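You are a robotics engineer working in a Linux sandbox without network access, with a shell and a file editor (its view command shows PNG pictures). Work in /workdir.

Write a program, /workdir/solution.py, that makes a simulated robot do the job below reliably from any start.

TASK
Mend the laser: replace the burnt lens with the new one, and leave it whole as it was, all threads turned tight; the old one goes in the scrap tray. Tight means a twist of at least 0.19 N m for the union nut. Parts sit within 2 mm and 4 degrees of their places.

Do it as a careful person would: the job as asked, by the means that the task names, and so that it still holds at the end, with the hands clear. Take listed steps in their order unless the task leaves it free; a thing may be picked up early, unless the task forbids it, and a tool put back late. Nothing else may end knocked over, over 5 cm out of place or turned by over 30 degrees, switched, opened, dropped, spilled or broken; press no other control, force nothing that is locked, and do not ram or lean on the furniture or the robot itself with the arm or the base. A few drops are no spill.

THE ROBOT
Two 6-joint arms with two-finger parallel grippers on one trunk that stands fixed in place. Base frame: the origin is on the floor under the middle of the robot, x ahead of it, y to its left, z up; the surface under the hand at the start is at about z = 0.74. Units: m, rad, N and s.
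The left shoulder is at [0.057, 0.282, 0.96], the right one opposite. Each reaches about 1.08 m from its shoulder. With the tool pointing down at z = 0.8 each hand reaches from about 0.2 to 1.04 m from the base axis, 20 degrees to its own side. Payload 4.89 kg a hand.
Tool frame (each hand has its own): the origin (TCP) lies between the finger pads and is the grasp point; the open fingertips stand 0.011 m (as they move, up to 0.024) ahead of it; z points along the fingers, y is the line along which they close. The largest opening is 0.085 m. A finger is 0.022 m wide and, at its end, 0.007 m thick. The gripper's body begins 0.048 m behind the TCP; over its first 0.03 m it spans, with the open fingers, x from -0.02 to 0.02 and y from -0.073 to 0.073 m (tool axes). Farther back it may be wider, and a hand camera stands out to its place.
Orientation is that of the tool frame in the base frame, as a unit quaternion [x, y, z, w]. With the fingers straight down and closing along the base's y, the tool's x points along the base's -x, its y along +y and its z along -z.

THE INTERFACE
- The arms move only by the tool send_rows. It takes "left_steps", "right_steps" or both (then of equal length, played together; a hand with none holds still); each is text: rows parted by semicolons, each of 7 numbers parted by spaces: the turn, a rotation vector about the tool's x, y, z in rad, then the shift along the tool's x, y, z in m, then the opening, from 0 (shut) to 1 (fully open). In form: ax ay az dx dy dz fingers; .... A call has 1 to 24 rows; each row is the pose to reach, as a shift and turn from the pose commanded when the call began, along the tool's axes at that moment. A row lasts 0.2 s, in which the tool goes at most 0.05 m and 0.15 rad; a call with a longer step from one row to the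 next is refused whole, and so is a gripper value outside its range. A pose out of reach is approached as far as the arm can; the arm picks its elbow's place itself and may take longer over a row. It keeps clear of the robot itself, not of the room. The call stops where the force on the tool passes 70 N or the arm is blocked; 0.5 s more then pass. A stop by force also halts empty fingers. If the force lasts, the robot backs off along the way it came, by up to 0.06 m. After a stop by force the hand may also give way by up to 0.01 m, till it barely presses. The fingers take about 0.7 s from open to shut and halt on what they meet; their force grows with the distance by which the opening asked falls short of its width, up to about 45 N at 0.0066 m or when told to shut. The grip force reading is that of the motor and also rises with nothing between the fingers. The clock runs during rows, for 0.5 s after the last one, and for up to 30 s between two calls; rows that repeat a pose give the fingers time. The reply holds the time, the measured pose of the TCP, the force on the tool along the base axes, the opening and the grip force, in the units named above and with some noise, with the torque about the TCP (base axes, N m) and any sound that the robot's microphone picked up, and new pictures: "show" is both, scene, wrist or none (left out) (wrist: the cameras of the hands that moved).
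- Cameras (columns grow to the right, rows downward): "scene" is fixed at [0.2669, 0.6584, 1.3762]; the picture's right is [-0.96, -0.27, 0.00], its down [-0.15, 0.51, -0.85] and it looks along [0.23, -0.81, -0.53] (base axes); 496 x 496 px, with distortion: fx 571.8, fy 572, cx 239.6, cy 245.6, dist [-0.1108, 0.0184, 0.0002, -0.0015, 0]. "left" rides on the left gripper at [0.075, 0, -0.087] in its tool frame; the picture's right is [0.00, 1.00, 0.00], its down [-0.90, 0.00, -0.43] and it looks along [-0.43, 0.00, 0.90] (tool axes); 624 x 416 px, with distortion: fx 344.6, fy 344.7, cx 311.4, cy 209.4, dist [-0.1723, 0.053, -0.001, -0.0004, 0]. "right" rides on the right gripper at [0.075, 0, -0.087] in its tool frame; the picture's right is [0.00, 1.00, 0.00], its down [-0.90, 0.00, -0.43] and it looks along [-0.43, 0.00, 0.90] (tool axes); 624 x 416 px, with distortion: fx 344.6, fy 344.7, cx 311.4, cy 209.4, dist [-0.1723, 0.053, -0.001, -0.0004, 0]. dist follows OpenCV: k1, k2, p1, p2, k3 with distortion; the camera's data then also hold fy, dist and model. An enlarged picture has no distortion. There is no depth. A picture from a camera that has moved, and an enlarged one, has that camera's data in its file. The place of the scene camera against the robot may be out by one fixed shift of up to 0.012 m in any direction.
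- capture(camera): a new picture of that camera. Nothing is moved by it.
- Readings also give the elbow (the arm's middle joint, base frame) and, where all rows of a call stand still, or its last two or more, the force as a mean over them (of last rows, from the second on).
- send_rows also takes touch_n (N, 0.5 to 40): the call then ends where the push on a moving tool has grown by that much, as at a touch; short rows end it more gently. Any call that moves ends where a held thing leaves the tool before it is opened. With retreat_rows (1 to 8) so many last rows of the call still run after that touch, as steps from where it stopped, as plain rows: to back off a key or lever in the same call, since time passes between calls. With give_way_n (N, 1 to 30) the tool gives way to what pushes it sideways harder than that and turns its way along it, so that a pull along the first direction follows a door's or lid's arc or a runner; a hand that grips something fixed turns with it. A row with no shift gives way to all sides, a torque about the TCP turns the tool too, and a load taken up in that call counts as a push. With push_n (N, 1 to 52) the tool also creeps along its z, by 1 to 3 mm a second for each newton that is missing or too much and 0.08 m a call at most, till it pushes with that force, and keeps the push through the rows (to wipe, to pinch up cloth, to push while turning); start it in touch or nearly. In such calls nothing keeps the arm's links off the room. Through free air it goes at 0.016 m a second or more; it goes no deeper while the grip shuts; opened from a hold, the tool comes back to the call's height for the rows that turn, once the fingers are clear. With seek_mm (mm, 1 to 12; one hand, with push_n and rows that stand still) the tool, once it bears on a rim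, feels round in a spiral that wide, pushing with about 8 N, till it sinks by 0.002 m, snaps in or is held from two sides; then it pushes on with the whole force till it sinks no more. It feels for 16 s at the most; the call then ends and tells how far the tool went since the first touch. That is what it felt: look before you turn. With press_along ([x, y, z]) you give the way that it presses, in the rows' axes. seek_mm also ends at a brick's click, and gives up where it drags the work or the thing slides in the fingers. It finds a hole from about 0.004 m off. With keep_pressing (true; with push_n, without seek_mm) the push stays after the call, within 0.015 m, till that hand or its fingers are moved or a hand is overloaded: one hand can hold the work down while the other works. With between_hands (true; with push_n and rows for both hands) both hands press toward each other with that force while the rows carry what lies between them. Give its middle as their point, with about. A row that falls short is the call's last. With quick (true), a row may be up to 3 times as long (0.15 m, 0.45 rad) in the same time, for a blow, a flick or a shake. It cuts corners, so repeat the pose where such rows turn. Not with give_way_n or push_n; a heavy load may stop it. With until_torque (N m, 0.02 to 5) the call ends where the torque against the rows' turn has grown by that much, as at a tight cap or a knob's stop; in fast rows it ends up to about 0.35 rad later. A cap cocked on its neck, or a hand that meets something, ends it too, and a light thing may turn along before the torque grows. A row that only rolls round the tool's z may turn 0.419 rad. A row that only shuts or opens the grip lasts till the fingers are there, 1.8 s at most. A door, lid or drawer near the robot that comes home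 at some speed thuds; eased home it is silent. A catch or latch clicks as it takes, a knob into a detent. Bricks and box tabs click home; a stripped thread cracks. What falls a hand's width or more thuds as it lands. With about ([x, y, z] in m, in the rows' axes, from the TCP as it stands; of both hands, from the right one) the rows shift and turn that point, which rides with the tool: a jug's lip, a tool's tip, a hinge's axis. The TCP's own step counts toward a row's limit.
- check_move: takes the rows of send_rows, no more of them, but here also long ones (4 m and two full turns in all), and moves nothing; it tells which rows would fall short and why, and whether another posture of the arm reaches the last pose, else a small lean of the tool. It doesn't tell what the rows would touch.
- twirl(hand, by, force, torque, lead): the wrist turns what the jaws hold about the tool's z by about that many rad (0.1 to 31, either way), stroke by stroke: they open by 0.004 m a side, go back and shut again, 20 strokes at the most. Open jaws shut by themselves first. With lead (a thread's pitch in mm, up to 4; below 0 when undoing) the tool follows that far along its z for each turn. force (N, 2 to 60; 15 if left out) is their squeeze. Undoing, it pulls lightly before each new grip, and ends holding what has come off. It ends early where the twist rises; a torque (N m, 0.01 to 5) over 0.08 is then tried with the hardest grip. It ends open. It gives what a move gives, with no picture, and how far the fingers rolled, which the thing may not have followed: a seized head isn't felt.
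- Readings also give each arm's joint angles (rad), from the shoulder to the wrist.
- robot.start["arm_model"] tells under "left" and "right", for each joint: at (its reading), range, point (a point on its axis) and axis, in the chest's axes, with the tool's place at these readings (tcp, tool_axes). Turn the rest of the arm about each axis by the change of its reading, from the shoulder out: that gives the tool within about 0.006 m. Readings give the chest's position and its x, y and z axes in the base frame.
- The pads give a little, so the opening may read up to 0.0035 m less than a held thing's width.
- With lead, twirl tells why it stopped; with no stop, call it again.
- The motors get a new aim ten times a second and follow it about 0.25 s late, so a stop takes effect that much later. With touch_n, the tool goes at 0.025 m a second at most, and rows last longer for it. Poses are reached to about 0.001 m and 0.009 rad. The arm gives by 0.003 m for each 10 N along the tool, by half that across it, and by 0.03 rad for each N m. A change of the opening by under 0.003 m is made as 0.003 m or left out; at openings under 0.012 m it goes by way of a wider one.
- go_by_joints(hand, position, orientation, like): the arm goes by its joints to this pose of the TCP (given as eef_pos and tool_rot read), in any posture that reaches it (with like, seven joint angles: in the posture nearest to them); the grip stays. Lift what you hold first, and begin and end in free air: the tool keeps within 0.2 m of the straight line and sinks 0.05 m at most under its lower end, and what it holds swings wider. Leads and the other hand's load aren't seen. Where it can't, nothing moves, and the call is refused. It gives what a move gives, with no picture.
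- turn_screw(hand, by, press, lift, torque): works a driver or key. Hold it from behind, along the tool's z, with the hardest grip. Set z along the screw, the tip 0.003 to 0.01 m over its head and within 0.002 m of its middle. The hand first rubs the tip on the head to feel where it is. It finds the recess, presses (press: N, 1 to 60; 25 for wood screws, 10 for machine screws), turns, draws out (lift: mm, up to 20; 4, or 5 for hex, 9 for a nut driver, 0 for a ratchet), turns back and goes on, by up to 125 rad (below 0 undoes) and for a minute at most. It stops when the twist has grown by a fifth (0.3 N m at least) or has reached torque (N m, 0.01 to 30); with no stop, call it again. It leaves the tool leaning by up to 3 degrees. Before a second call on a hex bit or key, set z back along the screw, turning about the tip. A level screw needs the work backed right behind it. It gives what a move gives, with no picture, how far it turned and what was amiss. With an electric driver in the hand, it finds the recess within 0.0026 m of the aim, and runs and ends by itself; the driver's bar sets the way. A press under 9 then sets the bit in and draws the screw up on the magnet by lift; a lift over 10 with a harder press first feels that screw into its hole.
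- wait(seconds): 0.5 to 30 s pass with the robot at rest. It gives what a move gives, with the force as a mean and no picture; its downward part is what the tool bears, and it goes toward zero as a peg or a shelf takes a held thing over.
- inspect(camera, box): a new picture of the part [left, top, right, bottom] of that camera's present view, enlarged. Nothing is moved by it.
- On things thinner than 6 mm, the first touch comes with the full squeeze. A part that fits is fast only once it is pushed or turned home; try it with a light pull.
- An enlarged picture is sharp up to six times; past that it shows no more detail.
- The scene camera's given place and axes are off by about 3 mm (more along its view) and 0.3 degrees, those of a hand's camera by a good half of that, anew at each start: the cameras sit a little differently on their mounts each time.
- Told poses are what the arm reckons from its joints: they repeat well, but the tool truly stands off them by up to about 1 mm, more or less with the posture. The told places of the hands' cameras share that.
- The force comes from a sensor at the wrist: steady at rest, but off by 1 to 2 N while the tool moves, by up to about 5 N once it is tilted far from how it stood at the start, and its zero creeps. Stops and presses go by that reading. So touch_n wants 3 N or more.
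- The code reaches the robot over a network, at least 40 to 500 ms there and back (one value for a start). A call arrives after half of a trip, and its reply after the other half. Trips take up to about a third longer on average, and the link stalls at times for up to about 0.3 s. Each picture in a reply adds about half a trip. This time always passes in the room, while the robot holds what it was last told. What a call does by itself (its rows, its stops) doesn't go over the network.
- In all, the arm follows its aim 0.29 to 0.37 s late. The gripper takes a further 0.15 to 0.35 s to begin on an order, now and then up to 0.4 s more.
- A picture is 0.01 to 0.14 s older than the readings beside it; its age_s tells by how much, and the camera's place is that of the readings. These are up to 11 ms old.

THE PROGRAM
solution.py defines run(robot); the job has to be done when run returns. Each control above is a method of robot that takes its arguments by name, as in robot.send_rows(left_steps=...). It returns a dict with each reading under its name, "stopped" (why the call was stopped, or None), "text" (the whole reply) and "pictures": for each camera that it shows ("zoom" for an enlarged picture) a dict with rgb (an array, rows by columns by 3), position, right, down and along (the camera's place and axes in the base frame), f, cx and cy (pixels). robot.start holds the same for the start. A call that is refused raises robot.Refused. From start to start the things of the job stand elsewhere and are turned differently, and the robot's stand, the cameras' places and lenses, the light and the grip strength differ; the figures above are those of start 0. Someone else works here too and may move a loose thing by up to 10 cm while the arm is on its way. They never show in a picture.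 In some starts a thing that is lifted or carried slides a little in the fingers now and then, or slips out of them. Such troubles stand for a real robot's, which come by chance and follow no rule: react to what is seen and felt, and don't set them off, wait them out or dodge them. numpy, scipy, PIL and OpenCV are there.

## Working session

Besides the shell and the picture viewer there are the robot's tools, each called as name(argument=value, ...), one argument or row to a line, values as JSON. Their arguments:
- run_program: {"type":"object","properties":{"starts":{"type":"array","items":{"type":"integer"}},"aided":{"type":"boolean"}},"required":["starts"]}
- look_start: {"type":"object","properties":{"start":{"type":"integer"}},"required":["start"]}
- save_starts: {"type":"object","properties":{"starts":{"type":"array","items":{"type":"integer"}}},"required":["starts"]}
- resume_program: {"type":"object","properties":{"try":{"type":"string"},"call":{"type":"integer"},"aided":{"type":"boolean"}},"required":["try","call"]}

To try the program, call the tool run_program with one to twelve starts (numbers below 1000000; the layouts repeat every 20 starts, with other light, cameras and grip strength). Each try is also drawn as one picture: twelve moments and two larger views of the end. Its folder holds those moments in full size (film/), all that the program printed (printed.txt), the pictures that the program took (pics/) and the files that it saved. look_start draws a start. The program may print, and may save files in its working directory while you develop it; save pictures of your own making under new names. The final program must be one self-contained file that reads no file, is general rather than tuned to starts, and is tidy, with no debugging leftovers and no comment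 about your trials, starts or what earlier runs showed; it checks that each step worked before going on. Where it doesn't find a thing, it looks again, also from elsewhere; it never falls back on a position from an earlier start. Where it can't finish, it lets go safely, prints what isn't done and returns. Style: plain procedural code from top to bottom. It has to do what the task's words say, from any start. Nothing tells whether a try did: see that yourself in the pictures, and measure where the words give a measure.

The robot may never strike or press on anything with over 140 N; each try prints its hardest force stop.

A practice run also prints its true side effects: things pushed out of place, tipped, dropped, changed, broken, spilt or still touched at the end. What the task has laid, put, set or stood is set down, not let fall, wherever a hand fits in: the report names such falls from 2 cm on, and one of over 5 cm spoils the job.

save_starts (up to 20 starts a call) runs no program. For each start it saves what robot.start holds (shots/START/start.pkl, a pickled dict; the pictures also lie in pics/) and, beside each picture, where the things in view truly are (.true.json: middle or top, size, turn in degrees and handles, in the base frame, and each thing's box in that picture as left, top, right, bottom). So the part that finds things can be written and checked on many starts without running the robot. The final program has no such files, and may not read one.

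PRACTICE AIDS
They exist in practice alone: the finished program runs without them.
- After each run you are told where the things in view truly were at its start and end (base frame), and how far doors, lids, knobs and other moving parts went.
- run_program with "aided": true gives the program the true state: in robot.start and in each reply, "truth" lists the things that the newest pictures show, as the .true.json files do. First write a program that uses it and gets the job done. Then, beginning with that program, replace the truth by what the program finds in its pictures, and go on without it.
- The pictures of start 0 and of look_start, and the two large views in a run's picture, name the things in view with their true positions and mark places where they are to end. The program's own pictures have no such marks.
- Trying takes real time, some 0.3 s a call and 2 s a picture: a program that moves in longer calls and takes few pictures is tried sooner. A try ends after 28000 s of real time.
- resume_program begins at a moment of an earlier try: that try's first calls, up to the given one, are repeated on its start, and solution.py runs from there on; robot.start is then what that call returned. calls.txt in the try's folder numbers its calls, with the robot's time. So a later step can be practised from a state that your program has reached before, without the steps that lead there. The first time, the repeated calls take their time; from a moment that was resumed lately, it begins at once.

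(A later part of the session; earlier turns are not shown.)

run_program(
  starts=[22,23,24,25,28,29,30,31,32,33,35,36],
  aided=true,
)

```text
start 22: the program ran to its end; ended at 379 s after 205 calls; force stops 0; side effects: none; picture: runs/016_start22/film.png
truly, at the start (base frame, m): new lens middle [0.418, 0.096, 0.748], turned -71.0 degrees; outer cone middle [0.43, -0.035, 0.876], turned -90.0 degrees; union nut middle [0.43, -0.035, 0.839], turned -90.0 degrees; scrap tray top [0.5, -0.183, 0.744], turned 65.0 degrees; sample box left lid wing middle [0.593, -0.398, 0.741], turned to 0.0 degrees (shut 90.0, open 0.0); box leaflet middle [0.819, -0.5, 0.873], turned -90.0 degrees; sample box left back ear middle [0.499, -0.389, 0.741], turned to 0.0 degrees (shut 90.0, open 0.0); sample box lid middle [0.591, -0.5, 0.741], turned to 0.0 degrees (shut 90.0, open 0.0); sample box lid flap middle [0.677, -0.5, 0.741], turned to 0.0 degrees (shut 90.0, open 0.0); black sample mount middle [0.45, -0.3, 0.75], turned -90.0 degrees; blue tray middle [0.505, 0.308, 0.757], turned -90.0 degrees; sample box back wall middle [0.5, -0.5, 0.741], turned to -0.0 degrees (shut 90.0, open 0.0); scrap tray middle [0.5, -0.183, 0.752], turned -115.0 degrees; sample box left side middle [0.403, -0.389, 0.741], turned to 0.0 degrees (shut 90.0, open 0.0); head leaflet middle [0.723, -0.049, 0.873], turned -96.0 degrees; sample box right lid wing middle [0.593, -0.601, 0.741], turned to 0.0 degrees (shut 90.0, open 0.0)
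truly, at the end (base frame, m): outer cone middle [0.43, -0.034, 0.876], turned -90.0 degrees; union nut middle [0.43, -0.035, 0.839], turned 87.0 degrees; burnt lens middle [0.501, -0.183, 0.752], turned -81.0 degrees; scrap tray top [0.5, -0.183, 0.744], turned 65.0 degrees; scrap tray middle [0.5, -0.183, 0.752], turned -115.0 degrees; nozzle tip middle [0.305, 0.212, 0.756], turned 90.0 degrees; nozzle tip middle [0.355, 0.212, 0.756], turned 90.0 degrees; nozzle tip middle [0.255, 0.212, 0.756], turned 90.0 degrees; green sample mount middle [0.34, -0.3, 0.75], turned -90.0 degrees; black sample mount middle [0.45, -0.3, 0.75], turned -90.0 degrees; nozzle tip middle [0.305, 0.262, 0.756], turned 90.0 degrees; nozzle tip middle [0.355, 0.262, 0.756], turned 90.0 degrees; nozzle tip middle [0.255, 0.262, 0.756], turned 90.0 degrees; blue tray middle [0.505, 0.308, 0.757], turned -90.0 degrees; head leaflet middle [0.723, -0.049, 0.873], turned -96.0 degrees
truly, parts that move: sample box left lid wing turns from 90 (shut) to 0 (open) degrees: 0 at the start, 0 to 0 on the way, 0 at the end; sample box left back ear turns from 90 (shut) to 0 (open) degrees: 0 at the start, 0 to 0 on the way, 0 at the end; sample box lid turns from 90 (shut) to 0 (open) degrees: 0 at the start, 0 to 0 on the way, 0 at the end; sample box lid flap turns from 90 (shut) to 0 (open) degrees: 0 at the start, 0 to 0 on the way, 0 at the end; sample box back wall turns from 90 (shut) to 0 (open) degrees: -0 at the start, -0 to -0 on the way, -0 at the end; sample box left side turns from 90 (shut) to 0 (open) degrees: 0 at the start, 0 to 0 on the way, 0 at the end; sample box right lid wing turns from 90 (shut) to 0 (open) degrees: 0 at the start, 0 to 0 on the way, 0 at the end; sample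 box left front ear turns from 90 (shut) to 0 (open) degrees: 0 at the start, 0 to 0 on the way, 0 at the end
Done: the new lens is in, the nut is tight (0.41 N m) and the burnt lens is in the scrap tray.

start 23: the program ran to its end; ended at 231 s after 140 calls; force stops 0; side effects: none; picture: runs/016_start23/film.png
truly, at the start (base frame, m): new lens middle [0.638, 0.118, 0.748], turned 112.0 degrees; outer cone middle [0.53, 0.065, 0.876], turned -90.0 degrees; union nut middle [0.53, 0.065, 0.839], turned -90.0 degrees; scrap tray top [0.637, -0.054, 0.744], turned 107.0 degrees; nozzle tip middle [0.455, 0.312, 0.756], turned 90.0 degrees; black sample mount middle [0.55, -0.2, 0.75], turned -90.0 degrees; nozzle tip middle [0.455, 0.362, 0.756], turned 90.0 degrees; sample box left back ear middle [0.599, -0.289, 0.741], turned to 0.0 degrees (shut 90.0, open 0.0); nozzle tip middle [0.405, 0.312, 0.756], turned 90.0 degrees; blue tray middle [0.605, 0.408, 0.757], turned -90.0 degrees; sample box left side middle [0.503, -0.289, 0.741], turned to 0.0 degrees (shut 90.0, open 0.0); green sample mount middle [0.44, -0.2, 0.75], turned -90.0 degrees; nozzle tip middle [0.405, 0.362, 0.756], turned 90.0 degrees; sample box left lid wing middle [0.693, -0.298, 0.741], turned to 0.0 degrees (shut 90.0, open 0.0); nozzle tip middle [0.355, 0.312, 0.756], turned 90.0 degrees; scrap tray middle [0.637, -0.054, 0.752], turned -73.0 degrees
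truly, at the end (base frame, m): new lens middle [0.53, 0.06, 0.825], turned 130.0 degrees; seal ring middle [0.48, 0.197, 0.747], turned -90.0 degrees; powder ring middle [0.48, 0.197, 0.758], turned -90.0 degrees; inner cone middle [0.48, 0.197, 0.78], turned -90.0 degrees; outer cone middle [0.48, 0.197, 0.789], turned -90.0 degrees; union nut middle [0.419, 0.092, 0.775], turned -7.0 degrees; burnt lens middle [0.636, -0.053, 0.752], turned -107.0 degrees; scrap tray top [0.637, -0.054, 0.744], turned 107.0 degrees; scrap tray middle [0.637, -0.054, 0.752], turned -73.0 degrees; head leaflet middle [0.844, 0.093, 0.873], turned -94.0 degrees; nozzle tip middle [0.455, 0.312, 0.756], turned 90.0 degrees; black sample mount middle [0.55, -0.2, 0.75], turned -90.0 degrees; nozzle tip middle [0.405, 0.312, 0.756], turned 90.0 degrees; green sample mount middle [0.44, -0.2, 0.75], turned -90.0 degrees; nozzle tip middle [0.455, 0.362, 0.756], turned 90.0 degrees; nozzle tip middle [0.405, 0.362, 0.756], turned 90.0 degrees
truly, parts that move: sample box left back ear turns from 90 (shut) to 0 (open) degrees: 0 at the start, 0 to 0 on the way, 0 at the end; sample box left side turns from 90 (shut) to 0 (open) degrees: 0 at the start, 0 to 0 on the way, 0 at the end; sample box left lid wing turns from 90 (shut) to 0 (open) degrees: 0 at the start, 0 to 0 on the way, 0 at the end; sample box lid turns from 90 (shut) to 0 (open) degrees: 0 at the start, 0 to 0 on the way, 0 at the end; sample box back wall turns from 90 (shut) to 0 (open) degrees: -0 at the start, -0 to -0 on the way, -0 at the end; sample box lid flap turns from 90 (shut) to 0 (open) degrees: 0 at the start, 0 to 0 on the way, 0 at the end; sample box left front ear turns from 90 (shut) to 0 (open) degrees: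 0 at the start, 0 to 0 on the way, 0 at the end
Not finished: the new lens was not found standing on the table

start 24: the program ran to its end; ended at 358 s after 208 calls; force stops 0; side effects: none; picture: runs/016_start24/film.png
truly, at the start (base frame, m): new lens middle [0.414, 0.016, 0.748], turned 164.0 degrees; outer cone middle [0.48, -0.085, 0.876], turned -90.0 degrees; union nut middle [0.48, -0.085, 0.839], turned -90.0 degrees; scrap tray top [0.612, -0.166, 0.744], turned 62.0 degrees; black sample mount middle [0.5, -0.35, 0.75], turned -90.0 degrees; blue tray middle [0.555, 0.258, 0.757], turned -90.0 degrees; nozzle tip middle [0.405, 0.162, 0.756], turned 90.0 degrees; nozzle tip middle [0.405, 0.212, 0.756], turned 90.0 degrees; green sample mount middle [0.39, -0.35, 0.75], turned -90.0 degrees; scrap tray middle [0.612, -0.166, 0.752], turned -118.0 degrees; nozzle tip middle [0.355, 0.162, 0.756], turned 90.0 degrees; nozzle tip middle [0.355, 0.212, 0.756], turned 90.0 degrees; sample box left side middle [0.453, -0.439, 0.741], turned to 0.0 degrees (shut 90.0, open 0.0); sample box left back ear middle [0.549, -0.439, 0.741], turned to 0.0 degrees (shut 90.0, open 0.0); nozzle tip middle [0.305, 0.162, 0.756], turned 90.0 degrees; nozzle tip middle [0.305, 0.212, 0.756], turned 90.0 degrees
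truly, at the end (base frame, m): new lens middle [0.48, -0.085, 0.823], turned 173.0 degrees; outer cone middle [0.48, -0.085, 0.876], turned -90.0 degrees; union nut middle [0.48, -0.085, 0.839], turned 83.0 degrees; burnt lens middle [0.611, -0.167, 0.752], turned -82.0 degrees; scrap tray top [0.612, -0.166, 0.744], turned 62.0 degrees; nozzle tip middle [0.405, 0.162, 0.756], turned 90.0 degrees; nozzle tip middle [0.355, 0.162, 0.756], turned 90.0 degrees; scrap tray middle [0.612, -0.166, 0.752], turned -118.0 degrees; nozzle tip middle [0.305, 0.162, 0.756], turned 90.0 degrees; green sample mount middle [0.39, -0.35, 0.75], turned -90.0 degrees; black sample mount middle [0.5, -0.35, 0.75], turned -90.0 degrees; nozzle tip middle [0.405, 0.212, 0.756], turned 90.0 degrees; nozzle tip middle [0.355, 0.212, 0.756], turned 90.0 degrees; nozzle tip middle [0.305, 0.212, 0.756], turned 90.0 degrees
truly, parts that move: sample box left side turns from 90 (shut) to 0 (open) degrees: 0 at the start, 0 to 0 on the way, 0 at the end; sample box left back ear turns from 90 (shut) to 0 (open) degrees: 0 at the start, 0 to 0 on the way, 0 at the end; sample box left front ear turns from 90 (shut) to 0 (open) degrees: 0 at the start, 0 to 0 on the way, 0 at the end; sample box left lid wing turns from 90 (shut) to 0 (open) degrees: 0 at the start, 0 to 0 on the way, 0 at the end; sample box lid turns from 90 (shut) to 0 (open) degrees: 0 at the start, 0 to 0 on the way, 0 at the end; sample box back wall turns from 90 (shut) to 0 (open) degrees: -0 at the start, -0 to -0 on the way, -0 at the end; sample box lid flap turns from 90 (shut) to 0 (open) degrees: 0 at the start, 0 to 0 on the way, 0 at the end
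Done: the new lens is in, the nut is tight (0.51 N m) and the burnt lens is in the scrap tray.

start 25: the program ran to its end; ended at 441 s after 230 calls; force stops 0; side effects: none; picture: runs/016_start25/film.png
truly, at the start (base frame, m): new lens middle [0.342, -0.055, 0.748], turned -134.0 degrees; outer cone middle [0.43, 0.065, 0.876], turned -90.0 degrees; union nut middle [0.43, 0.065, 0.839], turned -90.0 degrees; scrap tray top [0.502, -0.073, 0.744], turned 81.0 degrees; sample box left lid wing middle [0.593, -0.298, 0.741], turned to 0.0 degrees (shut 90.0, open 0.0); box leaflet middle [0.819, -0.4, 0.873], turned -90.0 degrees; head leaflet middle [0.704, 0.057, 0.873], turned -98.0 degrees; sample box left back ear middle [0.499, -0.289, 0.741], turned to 0.0 degrees (shut 90.0, open 0.0); black sample mount middle [0.45, -0.2, 0.75], turned -90.0 degrees; scrap tray middle [0.502, -0.073, 0.752], turned -99.0 degrees; blue tray middle [0.505, 0.408, 0.757], turned -90.0 degrees; sample box lid middle [0.591, -0.4, 0.741], turned to 0.0 degrees (shut 90.0, open 0.0); sample box lid flap middle [0.677, -0.4, 0.741], turned to 0.0 degrees (shut 90.0, open 0.0); sample box back wall middle [0.5, -0.4, 0.741], turned to -0.0 degrees (shut 90.0, open 0.0); sample box left side middle [0.403, -0.289, 0.741], turned to 0.0 degrees (shut 90.0, open 0.0); green sample mount middle [0.34, -0.2, 0.75], turned -90.0 degrees
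truly, at the end (base frame, m): outer cone middle [0.43, 0.065, 0.876], turned 175.0 degrees; union nut middle [0.43, 0.065, 0.839], turned 138.0 degrees; burnt lens middle [0.502, -0.072, 0.752], turned -64.0 degrees; scrap tray middle [0.502, -0.073, 0.752], turned -99.0 degrees; nozzle tip middle [0.305, 0.312, 0.756], turned 90.0 degrees; nozzle tip middle [0.355, 0.312, 0.756], turned 90.0 degrees; nozzle tip middle [0.255, 0.312, 0.756], turned 90.0 degrees; blue tray middle [0.505, 0.408, 0.757], turned -90.0 degrees; green sample mount middle [0.34, -0.2, 0.75], turned -90.0 degrees; nozzle tip middle [0.355, 0.362, 0.756], turned 90.0 degrees; black sample mount middle [0.45, -0.2, 0.75], turned -90.0 degrees; nozzle tip middle [0.305, 0.362, 0.756], turned 90.0 degrees; nozzle tip middle [0.255, 0.362, 0.756], turned 90.0 degrees; head leaflet middle [0.704, 0.057, 0.873], turned -98.0 degrees
truly, parts that move: sample box left lid wing turns from 90 (shut) to 0 (open) degrees: 0 at the start, 0 to 0 on the way, 0 at the end; sample box left back ear turns from 90 (shut) to 0 (open) degrees: 0 at the start, 0 to 0 on the way, 0 at the end; sample box lid turns from 90 (shut) to 0 (open) degrees: 0 at the start, 0 to 0 on the way, 0 at the end; sample box lid flap turns from 90 (shut) to 0 (open) degrees: 0 at the start, 0 to 0 on the way, 0 at the end; sample box back wall turns from 90 (shut) to 0 (open) degrees: -0 at the start, -0 to -0 on the way, -0 at the end; sample box left side turns from 90 (shut) to 0 (open) degrees: 0 at the start, 0 to 0 on the way, 0 at the end; sample box left front ear turns from 90 (shut) to 0 (open) degrees: 0 at the start, 0 to 0 on the way, 0 at the end; sample box front wall turns from 90 (shut) to 0 (open) degrees: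 -0 at the start, -0 to -0 on the way, -0 at the end
Done: the new lens is in, the nut is tight (0.46 N m) and the burnt lens is in the scrap tray.

start 28: the program ran to its end; ended at 396 s after 214 calls; force stops 0; side effects: none; picture: runs/016_start28/film.png
truly, at the start (base frame, m): new lens middle [0.464, 0.175, 0.748], turned 11.0 degrees; outer cone middle [0.43, 0.015, 0.876], turned -90.0 degrees; union nut middle [0.43, 0.015, 0.839], turned -90.0 degrees; scrap tray top [0.534, -0.134, 0.744], turned 65.0 degrees; scrap tray middle [0.534, -0.134, 0.752], turned -115.0 degrees; sample box left lid wing middle [0.593, -0.348, 0.741], turned to 0.0 degrees (shut 90.0, open 0.0); head leaflet middle [0.75, 0.024, 0.873], turned -95.0 degrees; box leaflet middle [0.819, -0.45, 0.873], turned -90.0 degrees; black sample mount middle [0.45, -0.25, 0.75], turned -90.0 degrees; blue tray middle [0.505, 0.358, 0.757], turned -90.0 degrees; sample box left back ear middle [0.499, -0.339, 0.741], turned to 0.0 degrees (shut 90.0, open 0.0); nozzle tip middle [0.355, 0.262, 0.756], turned 90.0 degrees; nozzle tip middle [0.355, 0.312, 0.756], turned 90.0 degrees; sample box lid flap middle [0.677, -0.45, 0.741], turned to 0.0 degrees (shut 90.0, open 0.0); sample box lid middle [0.591, -0.45, 0.741], turned to 0.0 degrees (shut 90.0, open 0.0); nozzle tip middle [0.305, 0.262, 0.756], turned 90.0 degrees
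truly, at the end (base frame, m): new lens middle [0.43, 0.015, 0.823], turned 62.0 degrees; outer cone middle [0.43, 0.016, 0.876], turned -99.0 degrees; union nut middle [0.43, 0.015, 0.839], turned 85.0 degrees; burnt lens middle [0.533, -0.127, 0.752], turned -81.0 degrees; scrap tray top [0.534, -0.134, 0.744], turned 65.0 degrees; nozzle tip middle [0.355, 0.262, 0.756], turned 90.0 degrees; nozzle tip middle [0.305, 0.262, 0.756], turned 90.0 degrees; nozzle tip middle [0.255, 0.262, 0.756], turned 90.0 degrees; scrap tray middle [0.534, -0.134, 0.752], turned -115.0 degrees; green sample mount middle [0.34, -0.25, 0.75], turned -90.0 degrees; blue tray middle [0.505, 0.358, 0.757], turned -90.0 degrees; black sample mount middle [0.45, -0.25, 0.75], turned -90.0 degrees; nozzle tip middle [0.355, 0.312, 0.756], turned 90.0 degrees; nozzle tip middle [0.305, 0.312, 0.756], turned 90.0 degrees; nozzle tip middle [0.255, 0.312, 0.756], turned 90.0 degrees
truly, parts that move: sample box left lid wing turns from 90 (shut) to 0 (open) degrees: 0 at the start, 0 to 0 on the way, 0 at the end; sample box left back ear turns from 90 (shut) to 0 (open) degrees: 0 at the start, 0 to 0 on the way, 0 at the end; sample box lid flap turns from 90 (shut) to 0 (open) degrees: 0 at the start, 0 to 0 on the way, 0 at the end; sample box lid turns from 90 (shut) to 0 (open) degrees: 0 at the start, 0 to 0 on the way, 0 at the end; sample box left side turns from 90 (shut) to 0 (open) degrees: 0 at the start, 0 to 0 on the way, 0 at the end; sample box back wall turns from 90 (shut) to 0 (open) degrees: -0 at the start, -0 to -0 on the way, -0 at the end; sample box left front ear turns from 90 (shut) to 0 (open) degrees: 0 at the start, 0 to 0 on the way, 0 at the end
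Done: the new lens is in, the nut is tight (0.52 N m) and the burnt lens is in the scrap tray.

start 29: the program ran to its end; ended at 421 s after 208 calls; force stops 0; side effects: none; picture: runs/016_start29/film.png
truly, at the start (base frame, m): new lens middle [0.354, 0.062, 0.748], turned -9.0 degrees; outer cone middle [0.48, 0.065, 0.876], turned -90.0 degrees; union nut middle [0.48, 0.065, 0.839], turned -90.0 degrees; scrap tray top [0.553, -0.07, 0.744], turned 73.0 degrees; black sample mount middle [0.5, -0.2, 0.75], turned -90.0 degrees; scrap tray middle [0.553, -0.07, 0.752], turned -107.0 degrees; green sample mount middle [0.39, -0.2, 0.75], turned -90.0 degrees; nozzle tip middle [0.405, 0.312, 0.756], turned 90.0 degrees; sample box left back ear middle [0.549, -0.289, 0.741], turned to 0.0 degrees (shut 90.0, open 0.0); nozzle tip middle [0.405, 0.362, 0.756], turned 90.0 degrees; sample box left side middle [0.453, -0.289, 0.741], turned to 0.0 degrees (shut 90.0, open 0.0); nozzle tip middle [0.355, 0.312, 0.756], turned 90.0 degrees; sample box left lid wing middle [0.643, -0.298, 0.741], turned to 0.0 degrees (shut 90.0, open 0.0); nozzle tip middle [0.355, 0.362, 0.756], turned 90.0 degrees; blue tray middle [0.555, 0.408, 0.757], turned -90.0 degrees; nozzle tip middle [0.305, 0.312, 0.756], turned 90.0 degrees
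truly, at the end (base frame, m): new lens middle [0.48, 0.065, 0.823], turned -9.0 degrees; outer cone middle [0.48, 0.065, 0.876], turned -90.0 degrees; union nut middle [0.48, 0.065, 0.839], turned 83.0 degrees; burnt lens middle [0.549, -0.063, 0.752], turned -73.0 degrees; scrap tray top [0.553, -0.07, 0.744], turned 73.0 degrees; scrap tray middle [0.553, -0.07, 0.752], turned -107.0 degrees; nozzle tip middle [0.405, 0.312, 0.756], turned 90.0 degrees; nozzle tip middle [0.355, 0.312, 0.756], turned 90.0 degrees; nozzle tip middle [0.305, 0.312, 0.756], turned 90.0 degrees; green sample mount middle [0.39, -0.2, 0.75], turned -90.0 degrees; black sample mount middle [0.5, -0.2, 0.75], turned -90.0 degrees; nozzle tip middle [0.405, 0.362, 0.756], turned 90.0 degrees; nozzle tip middle [0.355, 0.362, 0.756], turned 90.0 degrees; nozzle tip middle [0.305, 0.362, 0.756], turned 90.0 degrees; blue tray middle [0.555, 0.408, 0.757], turned -90.0 degrees
truly, parts that move: sample box left back ear turns from 90 (shut) to 0 (open) degrees: 0 at the start, 0 to 0 on the way, 0 at the end; sample box left side turns from 90 (shut) to 0 (open) degrees: 0 at the start, 0 to 0 on the way, 0 at the end; sample box left lid wing turns from 90 (shut) to 0 (open) degrees: 0 at the start, 0 to 0 on the way, 0 at the end; sample box left front ear turns from 90 (shut) to 0 (open) degrees: 0 at the start, 0 to 0 on the way, 0 at the end; sample box back wall turns from 90 (shut) to 0 (open) degrees: -0 at the start, -0 to -0 on the way, -0 at the end; sample box lid turns from 90 (shut) to 0 (open) degrees: 0 at the start, 0 to 0 on the way, 0 at the end
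Done: the new lens is in, the nut is tight (0.50 N m) and the burnt lens is in the scrap tray.

start 30: the program ran to its end; ended at 374 s after 215 calls; force stops 0; side effects: none; picture: runs/016_start30/film.png
truly, at the start (base frame, m): new lens middle [0.597, 0.034, 0.748], turned 78.0 degrees; outer cone middle [0.53, -0.085, 0.876], turned -90.0 degrees; union nut middle [0.53, -0.085, 0.839], turned -90.0 degrees; scrap tray top [0.639, -0.128, 0.744], turned 81.0 degrees; blue tray middle [0.605, 0.258, 0.757], turned -90.0 degrees; nozzle tip middle [0.455, 0.212, 0.756], turned 90.0 degrees; nozzle tip middle [0.455, 0.162, 0.756], turned 90.0 degrees; nozzle tip middle [0.405, 0.212, 0.756], turned 90.0 degrees; nozzle tip middle [0.405, 0.162, 0.756], turned 90.0 degrees; black sample mount middle [0.55, -0.35, 0.75], turned -90.0 degrees; green sample mount middle [0.44, -0.35, 0.75], turned -90.0 degrees; nozzle tip middle [0.355, 0.162, 0.756], turned 90.0 degrees; scrap tray middle [0.639, -0.128, 0.752], turned -99.0 degrees; sample box left side middle [0.503, -0.439, 0.741], turned to 0.0 degrees (shut 90.0, open 0.0)
truly, at the end (base frame, m): new lens middle [0.53, -0.085, 0.823], turned 78.0 degrees; outer cone middle [0.529, -0.085, 0.876], turned -107.0 degrees; union nut middle [0.53, -0.085, 0.839], turned 86.0 degrees; burnt lens middle [0.639, -0.129, 0.752], turned -65.0 degrees; scrap tray top [0.639, -0.128, 0.744], turned 81.0 degrees; scrap tray middle [0.639, -0.128, 0.752], turned -99.0 degrees; nozzle tip middle [0.405, 0.162, 0.756], turned 90.0 degrees; nozzle tip middle [0.455, 0.162, 0.756], turned 90.0 degrees; nozzle tip middle [0.355, 0.162, 0.756], turned 90.0 degrees; green sample mount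 middle [0.44, -0.35, 0.75], turned -90.0 degrees; black sample mount middle [0.55, -0.35, 0.75], turned -90.0 degrees; nozzle tip middle [0.405, 0.212, 0.756], turned 90.0 degrees; nozzle tip middle [0.455, 0.212, 0.756], turned 90.0 degrees; nozzle tip middle [0.355, 0.212, 0.756], turned 90.0 degrees
truly, parts that move: sample box left side turns from 90 (shut) to 0 (open) degrees: 0 at the start, 0 to 0 on the way, 0 at the end; sample box left back ear turns from 90 (shut) to 0 (open) degrees: 0 at the start, 0 to 0 on the way, 0 at the end; sample box left front ear turns from 90 (shut) to 0 (open) degrees: 0 at the start, 0 to 0 on the way, 0 at the end; sample box left lid wing turns from 90 (shut) to 0 (open) degrees: 0 at the start, 0 to 0 on the way, 0 at the end; sample box back wall turns from 90 (shut) to 0 (open) degrees: -0 at the start, -0 to -0 on the way, -0 at the end; sample box front wall turns from 90 (shut) to 0 (open) degrees: -0 at the start, -0 to -0 on the way, -0 at the end; sample box wall top turns from 90 (shut) to 0 (open) degrees: 0 at the start, 0 to 0 on the way, 0 at the end; sample box inner wall turns from 90 (shut) to 0 (open) degrees: 0 at the start, 0 to 0 on the way, 0 at the end
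Done: the new lens is in, the nut is tight (0.63 N m) and the burnt lens is in the scrap tray.

start 31: the program ran to its end; ended at 387 s after 212 calls; force stops 0; side effects: none; picture: runs/016_start31/film.png
truly, at the start (base frame, m): new lens middle [0.62, 0.089, 0.748], turned 40.0 degrees; outer cone middle [0.53, 0.065, 0.876], turned -90.0 degrees; union nut middle [0.53, 0.065, 0.839], turned -90.0 degrees; scrap tray top [0.651, -0.092, 0.744], turned 100.0 degrees; nozzle tip middle [0.455, 0.312, 0.756], turned 90.0 degrees; black sample mount middle [0.55, -0.2, 0.75], turned -90.0 degrees; nozzle tip middle [0.405, 0.312, 0.756], turned 90.0 degrees; nozzle tip middle [0.455, 0.362, 0.756], turned 90.0 degrees; green sample mount middle [0.44, -0.2, 0.75], turned -90.0 degrees; sample box left side middle [0.503, -0.289, 0.741], turned to 0.0 degrees (shut 90.0, open 0.0); nozzle tip middle [0.405, 0.362, 0.756], turned 90.0 degrees; nozzle tip middle [0.355, 0.312, 0.756], turned 90.0 degrees; sample box left back ear middle [0.599, -0.289, 0.741], turned to 0.0 degrees (shut 90.0, open 0.0); sample box left front ear middle [0.406, -0.289, 0.741], turned to 0.0 degrees (shut 90.0, open 0.0); nozzle tip middle [0.355, 0.362, 0.756], turned 90.0 degrees; blue tray middle [0.605, 0.408, 0.757], turned -90.0 degrees
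truly, at the end (base frame, m): new lens middle [0.53, 0.065, 0.823], turned -116.0 degrees; outer cone middle [0.53, 0.065, 0.876], turned -90.0 degrees; union nut middle [0.53, 0.065, 0.839], turned 87.0 degrees; burnt lens middle [0.651, -0.093, 0.752], turned -47.0 degrees; scrap tray top [0.651, -0.092, 0.744], turned 100.0 degrees; nozzle tip middle [0.405, 0.312, 0.756], turned 90.0 degrees; nozzle tip middle [0.455, 0.312, 0.756], turned 90.0 degrees; nozzle tip middle [0.355, 0.312, 0.756], turned 90.0 degrees; nozzle tip middle [0.455, 0.362, 0.756], turned 90.0 degrees; green sample mount middle [0.44, -0.2, 0.75], turned -90.0 degrees; nozzle tip middle [0.405, 0.362, 0.756], turned 90.0 degrees; scrap tray middle [0.651, -0.092, 0.752], turned -80.0 degrees; nozzle tip middle [0.355, 0.362, 0.756], turned 90.0 degrees; black sample mount middle [0.55, -0.2, 0.75], turned -90.0 degrees; blue tray middle [0.605, 0.408, 0.757], turned -90.0 degrees
truly, parts that move: sample box left side turns from 90 (shut) to 0 (open) degrees: 0 at the start, 0 to 0 on the way, 0 at the end; sample box left back ear turns from 90 (shut) to 0 (open) degrees: 0 at the start, 0 to 0 on the way, 0 at the end; sample box left front ear turns from 90 (shut) to 0 (open) degrees: 0 at the start, 0 to 0 on the way, 0 at the end; sample box left lid wing turns from 90 (shut) to 0 (open) degrees: 0 at the start, 0 to 0 on the way, 0 at the end; sample box lid turns from 90 (shut) to 0 (open) degrees: 0 at the start, 0 to 0 on the way, 0 at the end; sample box back wall turns from 90 (shut) to 0 (open) degrees: -0 at the start, -0 to -0 on the way, -0 at the end; sample box lid flap turns from 90 (shut) to 0 (open) degrees: 0 at the start, 0 to 0 on the way, 0 at the end
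Done: the new lens is in, the nut is tight (0.49 N m) and the burnt lens is in the scrap tray.

start 32: the program ran to its end; ended at 416 s after 248 calls; force stops 0; side effects: none; picture: runs/016_start32/film.png
truly, at the start (base frame, m): new lens middle [0.335, 0.006, 0.748], turned 103.0 degrees; outer cone middle [0.43, -0.035, 0.876], turned -90.0 degrees; union nut middle [0.43, -0.035, 0.839], turned -90.0 degrees; scrap tray top [0.556, -0.12, 0.744], turned 87.0 degrees; black sample mount middle [0.45, -0.3, 0.75], turned -90.0 degrees; blue tray middle [0.505, 0.308, 0.757], turned -90.0 degrees; sample box left back ear middle [0.499, -0.389, 0.741], turned to 0.0 degrees (shut 90.0, open 0.0); green sample mount middle [0.34, -0.3, 0.75], turned -90.0 degrees; sample box left side middle [0.403, -0.389, 0.741], turned to 0.0 degrees (shut 90.0, open 0.0); sample box left lid wing middle [0.593, -0.398, 0.741], turned to 0.0 degrees (shut 90.0, open 0.0); scrap tray middle [0.556, -0.12, 0.752], turned -93.0 degrees; nozzle tip middle [0.355, 0.212, 0.756], turned 90.0 degrees; head leaflet middle [0.764, -0.017, 0.873], turned -81.0 degrees; nozzle tip middle [0.355, 0.262, 0.756], turned 90.0 degrees; sample box left front ear middle [0.306, -0.389, 0.741], turned to 0.0 degrees (shut 90.0, open 0.0)
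truly, at the end (base frame, m): outer cone middle [0.43, -0.034, 0.876], turned -138.0 degrees; union nut middle [0.43, -0.035, 0.839], turned -138.0 degrees; burnt lens middle [0.554, -0.12, 0.752], turned -130.0 degrees; scrap tray top [0.556, -0.12, 0.744], turned 87.0 degrees; nozzle tip middle [0.305, 0.212, 0.756], turned 90.0 degrees; nozzle tip middle [0.355, 0.212, 0.756], turned 90.0 degrees; scrap tray middle [0.556, -0.12, 0.752], turned -93.0 degrees; nozzle tip middle [0.255, 0.212, 0.756], turned 90.0 degrees; green sample mount middle [0.34, -0.3, 0.75], turned -90.0 degrees; black sample mount middle [0.45, -0.3, 0.75], turned -90.0 degrees; nozzle tip middle [0.305, 0.262, 0.756], turned 90.0 degrees; nozzle tip middle [0.355, 0.262, 0.756], turned 90.0 degrees; nozzle tip middle [0.255, 0.262, 0.756], turned 90.0 degrees; blue tray middle [0.505, 0.308, 0.757], turned -90.0 degrees
truly, parts that move: sample box left back ear turns from 90 (shut) to 0 (open) degrees: 0 at the start, 0 to 0 on the way, 0 at the end; sample box left side turns from 90 (shut) to 0 (open) degrees: 0 at the start, 0 to 0 on the way, 0 at the end; sample box left lid wing turns from 90 (shut) to 0 (open) degrees: 0 at the start, 0 to 0 on the way, 0 at the end; sample box left front ear turns from 90 (shut) to 0 (open) degrees: 0 at the start, 0 to 0 on the way, 0 at the end; sample box lid turns from 90 (shut) to 0 (open) degrees: 0 at the start, 0 to 0 on the way, 0 at the end; sample box lid flap turns from 90 (shut) to 0 (open) degrees: 0 at the start, 0 to 0 on the way, 0 at the end
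Done: the new lens is in, the nut is tight (0.63 N m) and the burnt lens is in the scrap tray.

start 33: the program ran to its end; ended at 185 s after 108 calls; force stops 0; side effects: none; picture: runs/016_start33/film.png
truly, at the start (base frame, m): new lens middle [0.359, 0.138, 0.748], turned -152.0 degrees; outer cone middle [0.48, 0.065, 0.876], turned -90.0 degrees; union nut middle [0.48, 0.065, 0.839], turned -90.0 degrees; scrap tray top [0.593, -0.087, 0.744], turned 69.0 degrees; blue tray middle [0.555, 0.408, 0.757], turned -90.0 degrees; sample box left lid wing middle [0.643, -0.298, 0.741], turned to 0.0 degrees (shut 90.0, open 0.0); sample box left back ear middle [0.549, -0.289, 0.741], turned to 0.0 degrees (shut 90.0, open 0.0); black sample mount middle [0.5, -0.2, 0.75], turned -90.0 degrees; scrap tray middle [0.593, -0.087, 0.752], turned -111.0 degrees; sample box lid middle [0.641, -0.4, 0.741], turned to 0.0 degrees (shut 90.0, open 0.0); box leaflet middle [0.869, -0.4, 0.873], turned -90.0 degrees; sample box left side middle [0.453, -0.289, 0.741], turned to 0.0 degrees (shut 90.0, open 0.0); sample box back wall middle [0.55, -0.4, 0.741], turned to -0.0 degrees (shut 90.0, open 0.0); sample box lid flap middle [0.727, -0.4, 0.741], turned to 0.0 degrees (shut 90.0, open 0.0); green sample mount middle [0.39, -0.2, 0.75], turned -90.0 degrees; nozzle tip middle [0.405, 0.362, 0.756], turned 90.0 degrees
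truly, at the end (base frame, m): new lens middle [0.359, 0.138, 0.748], turned -152.0 degrees; seal ring middle [0.383, 0.034, 0.747], turned -46.0 degrees; powder ring middle [0.374, 0.03, 0.774], turned -89.0 degrees; inner cone middle [0.373, 0.03, 0.796], turned -89.0 degrees; outer cone middle [0.373, 0.029, 0.805], turned -89.0 degrees; union nut middle [0.594, 0.073, 0.775], turned 55.0 degrees; burnt lens middle [0.383, 0.034, 0.758], turned -43.0 degrees; scrap tray top [0.593, -0.087, 0.744], turned 69.0 degrees; scrap tray middle [0.593, -0.087, 0.752], turned -111.0 degrees; nozzle tip middle [0.405, 0.312, 0.756], turned 90.0 degrees; nozzle tip middle [0.405, 0.362, 0.756], turned 90.0 degrees; head leaflet middle [0.808, 0.087, 0.873], turned -88.0 degrees; blue tray middle [0.555, 0.408, 0.757], turned -90.0 degrees; black sample mount middle [0.5, -0.2, 0.75], turned -90.0 degrees; nozzle tip middle [0.355, 0.362, 0.756], turned 90.0 degrees; nozzle tip middle [0.355, 0.312, 0.756], turned 90.0 degrees
truly, parts that move: sample box left lid wing turns from 90 (shut) to 0 (open) degrees: 0 at the start, 0 to 0 on the way, 0 at the end; sample box left back ear turns from 90 (shut) to 0 (open) degrees: 0 at the start, 0 to 0 on the way, 0 at the end; sample box lid turns from 90 (shut) to 0 (open) degrees: 0 at the start, 0 to 0 on the way, 0 at the end; sample box left side turns from 90 (shut) to 0 (open) degrees: 0 at the start, 0 to 0 on the way, 0 at the end; sample box back wall turns from 90 (shut) to 0 (open) degrees: -0 at the start, -0 to -0 on the way, -0 at the end; sample box lid flap turns from 90 (shut) to 0 (open) degrees: 0 at the start, 0 to 0 on the way, 0 at the end; sample box left front ear turns from 90 (shut) to 0 (open) degrees: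 0 at the start, 0 to 0 on the way, 0 at the end
Not finished: the burnt lens was not found standing on the table

start 35: the program ran to its end; ended at 404 s after 219 calls; force stops 0; side effects: none; picture: runs/016_start35/film.png
truly, at the start (base frame, m): new lens middle [0.355, 0.017, 0.748], turned 11.0 degrees; outer cone middle [0.43, -0.035, 0.876], turned -90.0 degrees; union nut middle [0.43, -0.035, 0.839], turned -90.0 degrees; scrap tray top [0.49, -0.166, 0.744], turned 102.0 degrees; head leaflet middle [0.675, -0.048, 0.873], turned -89.0 degrees; scrap tray middle [0.49, -0.166, 0.752], turned -78.0 degrees; black sample mount middle [0.45, -0.3, 0.75], turned -90.0 degrees; blue tray middle [0.505, 0.308, 0.757], turned -90.0 degrees; sample box left lid wing middle [0.593, -0.398, 0.741], turned to 0.0 degrees (shut 90.0, open 0.0); sample box left back ear middle [0.499, -0.389, 0.741], turned to 0.0 degrees (shut 90.0, open 0.0); nozzle tip middle [0.355, 0.212, 0.756], turned 90.0 degrees; sample box left side middle [0.403, -0.389, 0.741], turned to 0.0 degrees (shut 90.0, open 0.0); green sample mount middle [0.34, -0.3, 0.75], turned -90.0 degrees; sample box lid middle [0.591, -0.5, 0.741], turned to 0.0 degrees (shut 90.0, open 0.0); box leaflet middle [0.819, -0.5, 0.873], turned -90.0 degrees; sample box back wall middle [0.5, -0.5, 0.741], turned to -0.0 degrees (shut 90.0, open 0.0)
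truly, at the end (base frame, m): outer cone middle [0.43, -0.035, 0.876], turned -90.0 degrees; union nut middle [0.43, -0.035, 0.839], turned 82.0 degrees; burnt lens middle [0.491, -0.167, 0.752], turned -107.0 degrees; scrap tray top [0.49, -0.166, 0.744], turned 102.0 degrees; scrap tray middle [0.49, -0.166, 0.752], turned -78.0 degrees; nozzle tip middle [0.305, 0.212, 0.756], turned 90.0 degrees; nozzle tip middle [0.355, 0.212, 0.756], turned 90.0 degrees; nozzle tip middle [0.255, 0.212, 0.756], turned 90.0 degrees; green sample mount middle [0.34, -0.3, 0.75], turned -90.0 degrees; head leaflet middle [0.675, -0.048, 0.873], turned -89.0 degrees; black sample mount middle [0.45, -0.3, 0.75], turned -90.0 degrees; nozzle tip middle [0.305, 0.262, 0.756], turned 90.0 degrees; nozzle tip middle [0.355, 0.262, 0.756], turned 90.0 degrees; nozzle tip middle [0.255, 0.262, 0.756], turned 90.0 degrees; blue tray middle [0.505, 0.308, 0.757], turned -90.0 degrees
truly, parts that move: sample box left lid wing turns from 90 (shut) to 0 (open) degrees: 0 at the start, 0 to 0 on the way, 0 at the end; sample box left back ear turns from 90 (shut) to 0 (open) degrees: 0 at the start, 0 to 0 on the way, 0 at the end; sample box left side turns from 90 (shut) to 0 (open) degrees: 0 at the start, 0 to 0 on the way, 0 at the end; sample box lid turns from 90 (shut) to 0 (open) degrees: 0 at the start, 0 to 0 on the way, 0 at the end; sample box back wall turns from 90 (shut) to 0 (open) degrees: -0 at the start, -0 to -0 on the way, -0 at the end; sample box lid flap turns from 90 (shut) to 0 (open) degrees: 0 at the start, 0 to 0 on the way, 0 at the end; sample box left front ear turns from 90 (shut) to 0 (open) degrees: 0 at the start, 0 to 0 on the way, 0 at the end; sample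 box wall top turns from 90 (shut) to 0 (open) degrees: 0 at the start, 0 to 0 on the way, 0 at the end
Done: the new lens is in, the nut is tight (0.43 N m) and the burnt lens is in the scrap tray.

start 36: the program ran to its end; ended at 410 s after 223 calls; force stops 0; side effects: none; picture: runs/016_start36/film.png
truly, at the start (base frame, m): new lens middle [0.471, 0.146, 0.748], turned -126.0 degrees; outer cone middle [0.48, 0.015, 0.876], turned -90.0 degrees; union nut middle [0.48, 0.015, 0.839], turned -90.0 degrees; scrap tray top [0.462, -0.139, 0.744], turned 79.0 degrees; nozzle tip middle [0.405, 0.262, 0.756], turned 90.0 degrees; nozzle tip middle [0.405, 0.312, 0.756], turned 90.0 degrees; black sample mount middle [0.5, -0.25, 0.75], turned -90.0 degrees; blue tray middle [0.555, 0.358, 0.757], turned -90.0 degrees; nozzle tip middle [0.355, 0.262, 0.756], turned 90.0 degrees; sample box left back ear middle [0.549, -0.339, 0.741], turned to 0.0 degrees (shut 90.0, open 0.0); sample box left lid wing middle [0.643, -0.348, 0.741], turned to 0.0 degrees (shut 90.0, open 0.0); nozzle tip middle [0.355, 0.312, 0.756], turned 90.0 degrees; scrap tray middle [0.462, -0.139, 0.752], turned -101.0 degrees; nozzle tip middle [0.305, 0.262, 0.756], turned 90.0 degrees; sample box left side middle [0.453, -0.339, 0.741], turned to 0.0 degrees (shut 90.0, open 0.0); green sample mount middle [0.39, -0.25, 0.75], turned -90.0 degrees
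truly, at the end (base frame, m): new lens middle [0.48, 0.015, 0.823], turned 147.0 degrees; outer cone middle [0.48, 0.015, 0.876], turned -90.0 degrees; union nut middle [0.48, 0.015, 0.839], turned 82.0 degrees; burnt lens middle [0.456, -0.146, 0.752], turned -133.0 degrees; scrap tray top [0.462, -0.139, 0.744], turned 79.0 degrees; scrap tray middle [0.462, -0.139, 0.752], turned -101.0 degrees; nozzle tip middle [0.405, 0.262, 0.756], turned 90.0 degrees; nozzle tip middle [0.355, 0.262, 0.756], turned 90.0 degrees; nozzle tip middle [0.305, 0.262, 0.756], turned 90.0 degrees; green sample mount middle [0.39, -0.25, 0.75], turned -90.0 degrees; black sample mount middle [0.5, -0.25, 0.75], turned -90.0 degrees; blue tray middle [0.555, 0.358, 0.757], turned -90.0 degrees; nozzle tip middle [0.405, 0.312, 0.756], turned 90.0 degrees; nozzle tip middle [0.355, 0.312, 0.756], turned 90.0 degrees; nozzle tip middle [0.305, 0.312, 0.756], turned 90.0 degrees
truly, parts that move: sample box left back ear turns from 90 (shut) to 0 (open) degrees: 0 at the start, 0 to 0 on the way, 0 at the end; sample box left lid wing turns from 90 (shut) to 0 (open) degrees: 0 at the start, 0 to 0 on the way, 0 at the end; sample box left side turns from 90 (shut) to 0 (open) degrees: 0 at the start, 0 to 0 on the way, 0 at the end; sample box back wall turns from 90 (shut) to 0 (open) degrees: -0 at the start, -0 to -0 on the way, -0 at the end; sample box lid turns from 90 (shut) to 0 (open) degrees: 0 at the start, 0 to 0 on the way, 0 at the end; sample box left front ear turns from 90 (shut) to 0 (open) degrees: 0 at the start, 0 to 0 on the way, 0 at the end; sample box front wall turns from 90 (shut) to 0 (open) degrees: -0 at the start, -0 to -0 on the way, -0 at the end;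 sample box wall top turns from 90 (shut) to 0 (open) degrees: 0 at the start, 0 to 0 on the way, 0 at the end
Done: the new lens is in, the nut is tight (0.45 N m) and the burnt lens is in the scrap tray.
```

```bash
cd /workdir && python3 summ.py 016
```

```text
016_start22 dhead [-0.1  0. ] z 0.7401 cam -1.8 1.8 4.2 Fmax 12 qmin 0.15 tw ['0.410'] calls 181 loads 0.7/58.8/-0.2 -0.4/25./-0.1 0.2/24.2/-0.1 -0.4/24.6/-0.2 0.3/24.3/0.1 -0.1/58.4/0.0
016_start23 dhead [0.1 1.2] z 0.7405 cam -0.3 -1.5 -2.2 Fmax 12 qmin 0.09 tw [] calls 116 loads -0.5/58.6/0.1 -0.1/24./-0.2 -0.2/25.2/0.2 -1./24.5/0.0
       !! locate_part Stuck the new lens was not found standing on the table
       !! take_from_table Stuck the new lens was not found standing on the table
       !! put_on Stuck the new lens was not found standing on the table
016_start24 dhead [0.3 0. ] z 0.7403 cam 1.4 -0.2 -4.5 Fmax 12 qmin 0.15 tw ['0.510'] calls 184 loads -0.1/58.7/0.0 -0.2/24.6/0.0 1.1/24./-0.0 0.3/24.6/-0.0 0.6/24.6/0.1 0.4/57.8/0.1
016_start25 dhead [-0.3 -0.1] z 0.7402 cam -1.2 -0.6 -2.2 Fmax 11 qmin 0.02 tw ['0.460'] calls 201 loads 0.6/58.6/0.0 -0.7/25./-0.2 0.6/24.2/-0.1 -0.5/24.6/-0.0 0.2/24.3/0.3 -0.1/57.7/-0.0
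       !! take_from_table Slipped
016_start28 dhead [0.2 1. ] z 0.7400 cam 0.5 1.2 1.7 Fmax 11 qmin 0.18 tw ['0.520'] calls 190 loads -1.7/58./-0.2 -0.2/23.4/0.1 0.7/23.3/-0.2 -0.8/24.7/-0.2 0.5/24.1/-0.1 -0.1/57.9/-0.0
016_start29 dhead [0.3 0.1] z 0.7398 cam -0.6 1.8 -2.2 Fmax 9 qmin 0.13 tw ['0.500'] calls 184 loads 0./58.7/-0.1 0.4/24.5/0.0 0.5/23.9/-0.1 0.8/24.5/0.3 -0.7/23.9/0.1 -0.2/57.8/0.1
016_start30 dhead [-0.9 -0.3] z 0.7401 cam 0. 0.9 -1.4 Fmax 11 qmin 0.15 tw ['0.630'] calls 191 loads 0.4/57.7/-0.2 0.2/24.1/0.2 1./24.7/-0.2 -0.4/25.3/0.2 -0.5/25.1/0.8 -0.7/58.2/0.0
016_start31 dhead [0.6 0.2] z 0.7404 cam -1.2 -1.5 1.4 Fmax 10 qmin 0.14 tw ['0.490'] calls 188 loads 0.3/58.9/0.1 -0.1/25.1/0.2 0.6/23.6/0.1 -0.1/25.6/-0.0 -0.8/24.4/0.1 0./58./-0.1
016_start32 dhead [-0.4  0.4] z 0.7397 cam 1.4 -0.3 -2.7 Fmax 10 qmin 0.02 tw ['0.630'] calls 219 loads 0.1/58.3/0.2 -0.3/27.2/0.1 0.3/25./-0.1 -0.1/25.8/-0.1 1./24.2/0.3 -1.1/57.7/-0.0
       !! take_from_table Slipped
016_start33 dhead [-0.1 -0.5] z 0.7396 cam -0.6 1.3 -0.3 Fmax 40 qmin 0.00 tw [] calls 91 loads 1.6/58.1/0.6 -0./24.8/0.1
       << look_at_load False foot [-0. 0. 24.8] tilt 0.1 cpu0.6
       !! take_from_head Slipped
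       !! locate_part Stuck the burnt lens was not found standing on the table
       !! take_from_table Stuck the burnt lens was not found standing on the table
       !! take_off Stuck the burnt lens was not found standing on the table
016_start35 dhead [-0.4  0.4] z 0.7401 cam 1.3 -0.4 -3.2 Fmax 10 qmin 0.14 tw ['0.430'] calls 191 loads -0./24.5/0.0 -0.4/24./-0.1 -0.5/25.3/-0.1 -0.6/25.3/0.1 -0.8/57.7/0.0
       #62 t117.5 send n6 p [304.7 -69.7 818.7] F [-0.2, 0.0, 0.3] Tz -0.01 w 0.0004 g 2.2 stopped in row 6 (right ha
       !! set_down Slipped
016_start36 dhead [ 0.1 -0.5] z 0.7398 cam 0.4 0. -1.2 Fmax 11 qmin 0.02 tw ['0.450'] calls 194 loads 1.5/59.4/0.6 -0.1/24.5/0.1 -0.1/24.2/-0.1 -0.3/25./0.2 -1./24.7/-0.2 0.3/58.6/0.2
       !! take_from_table Slipped
```

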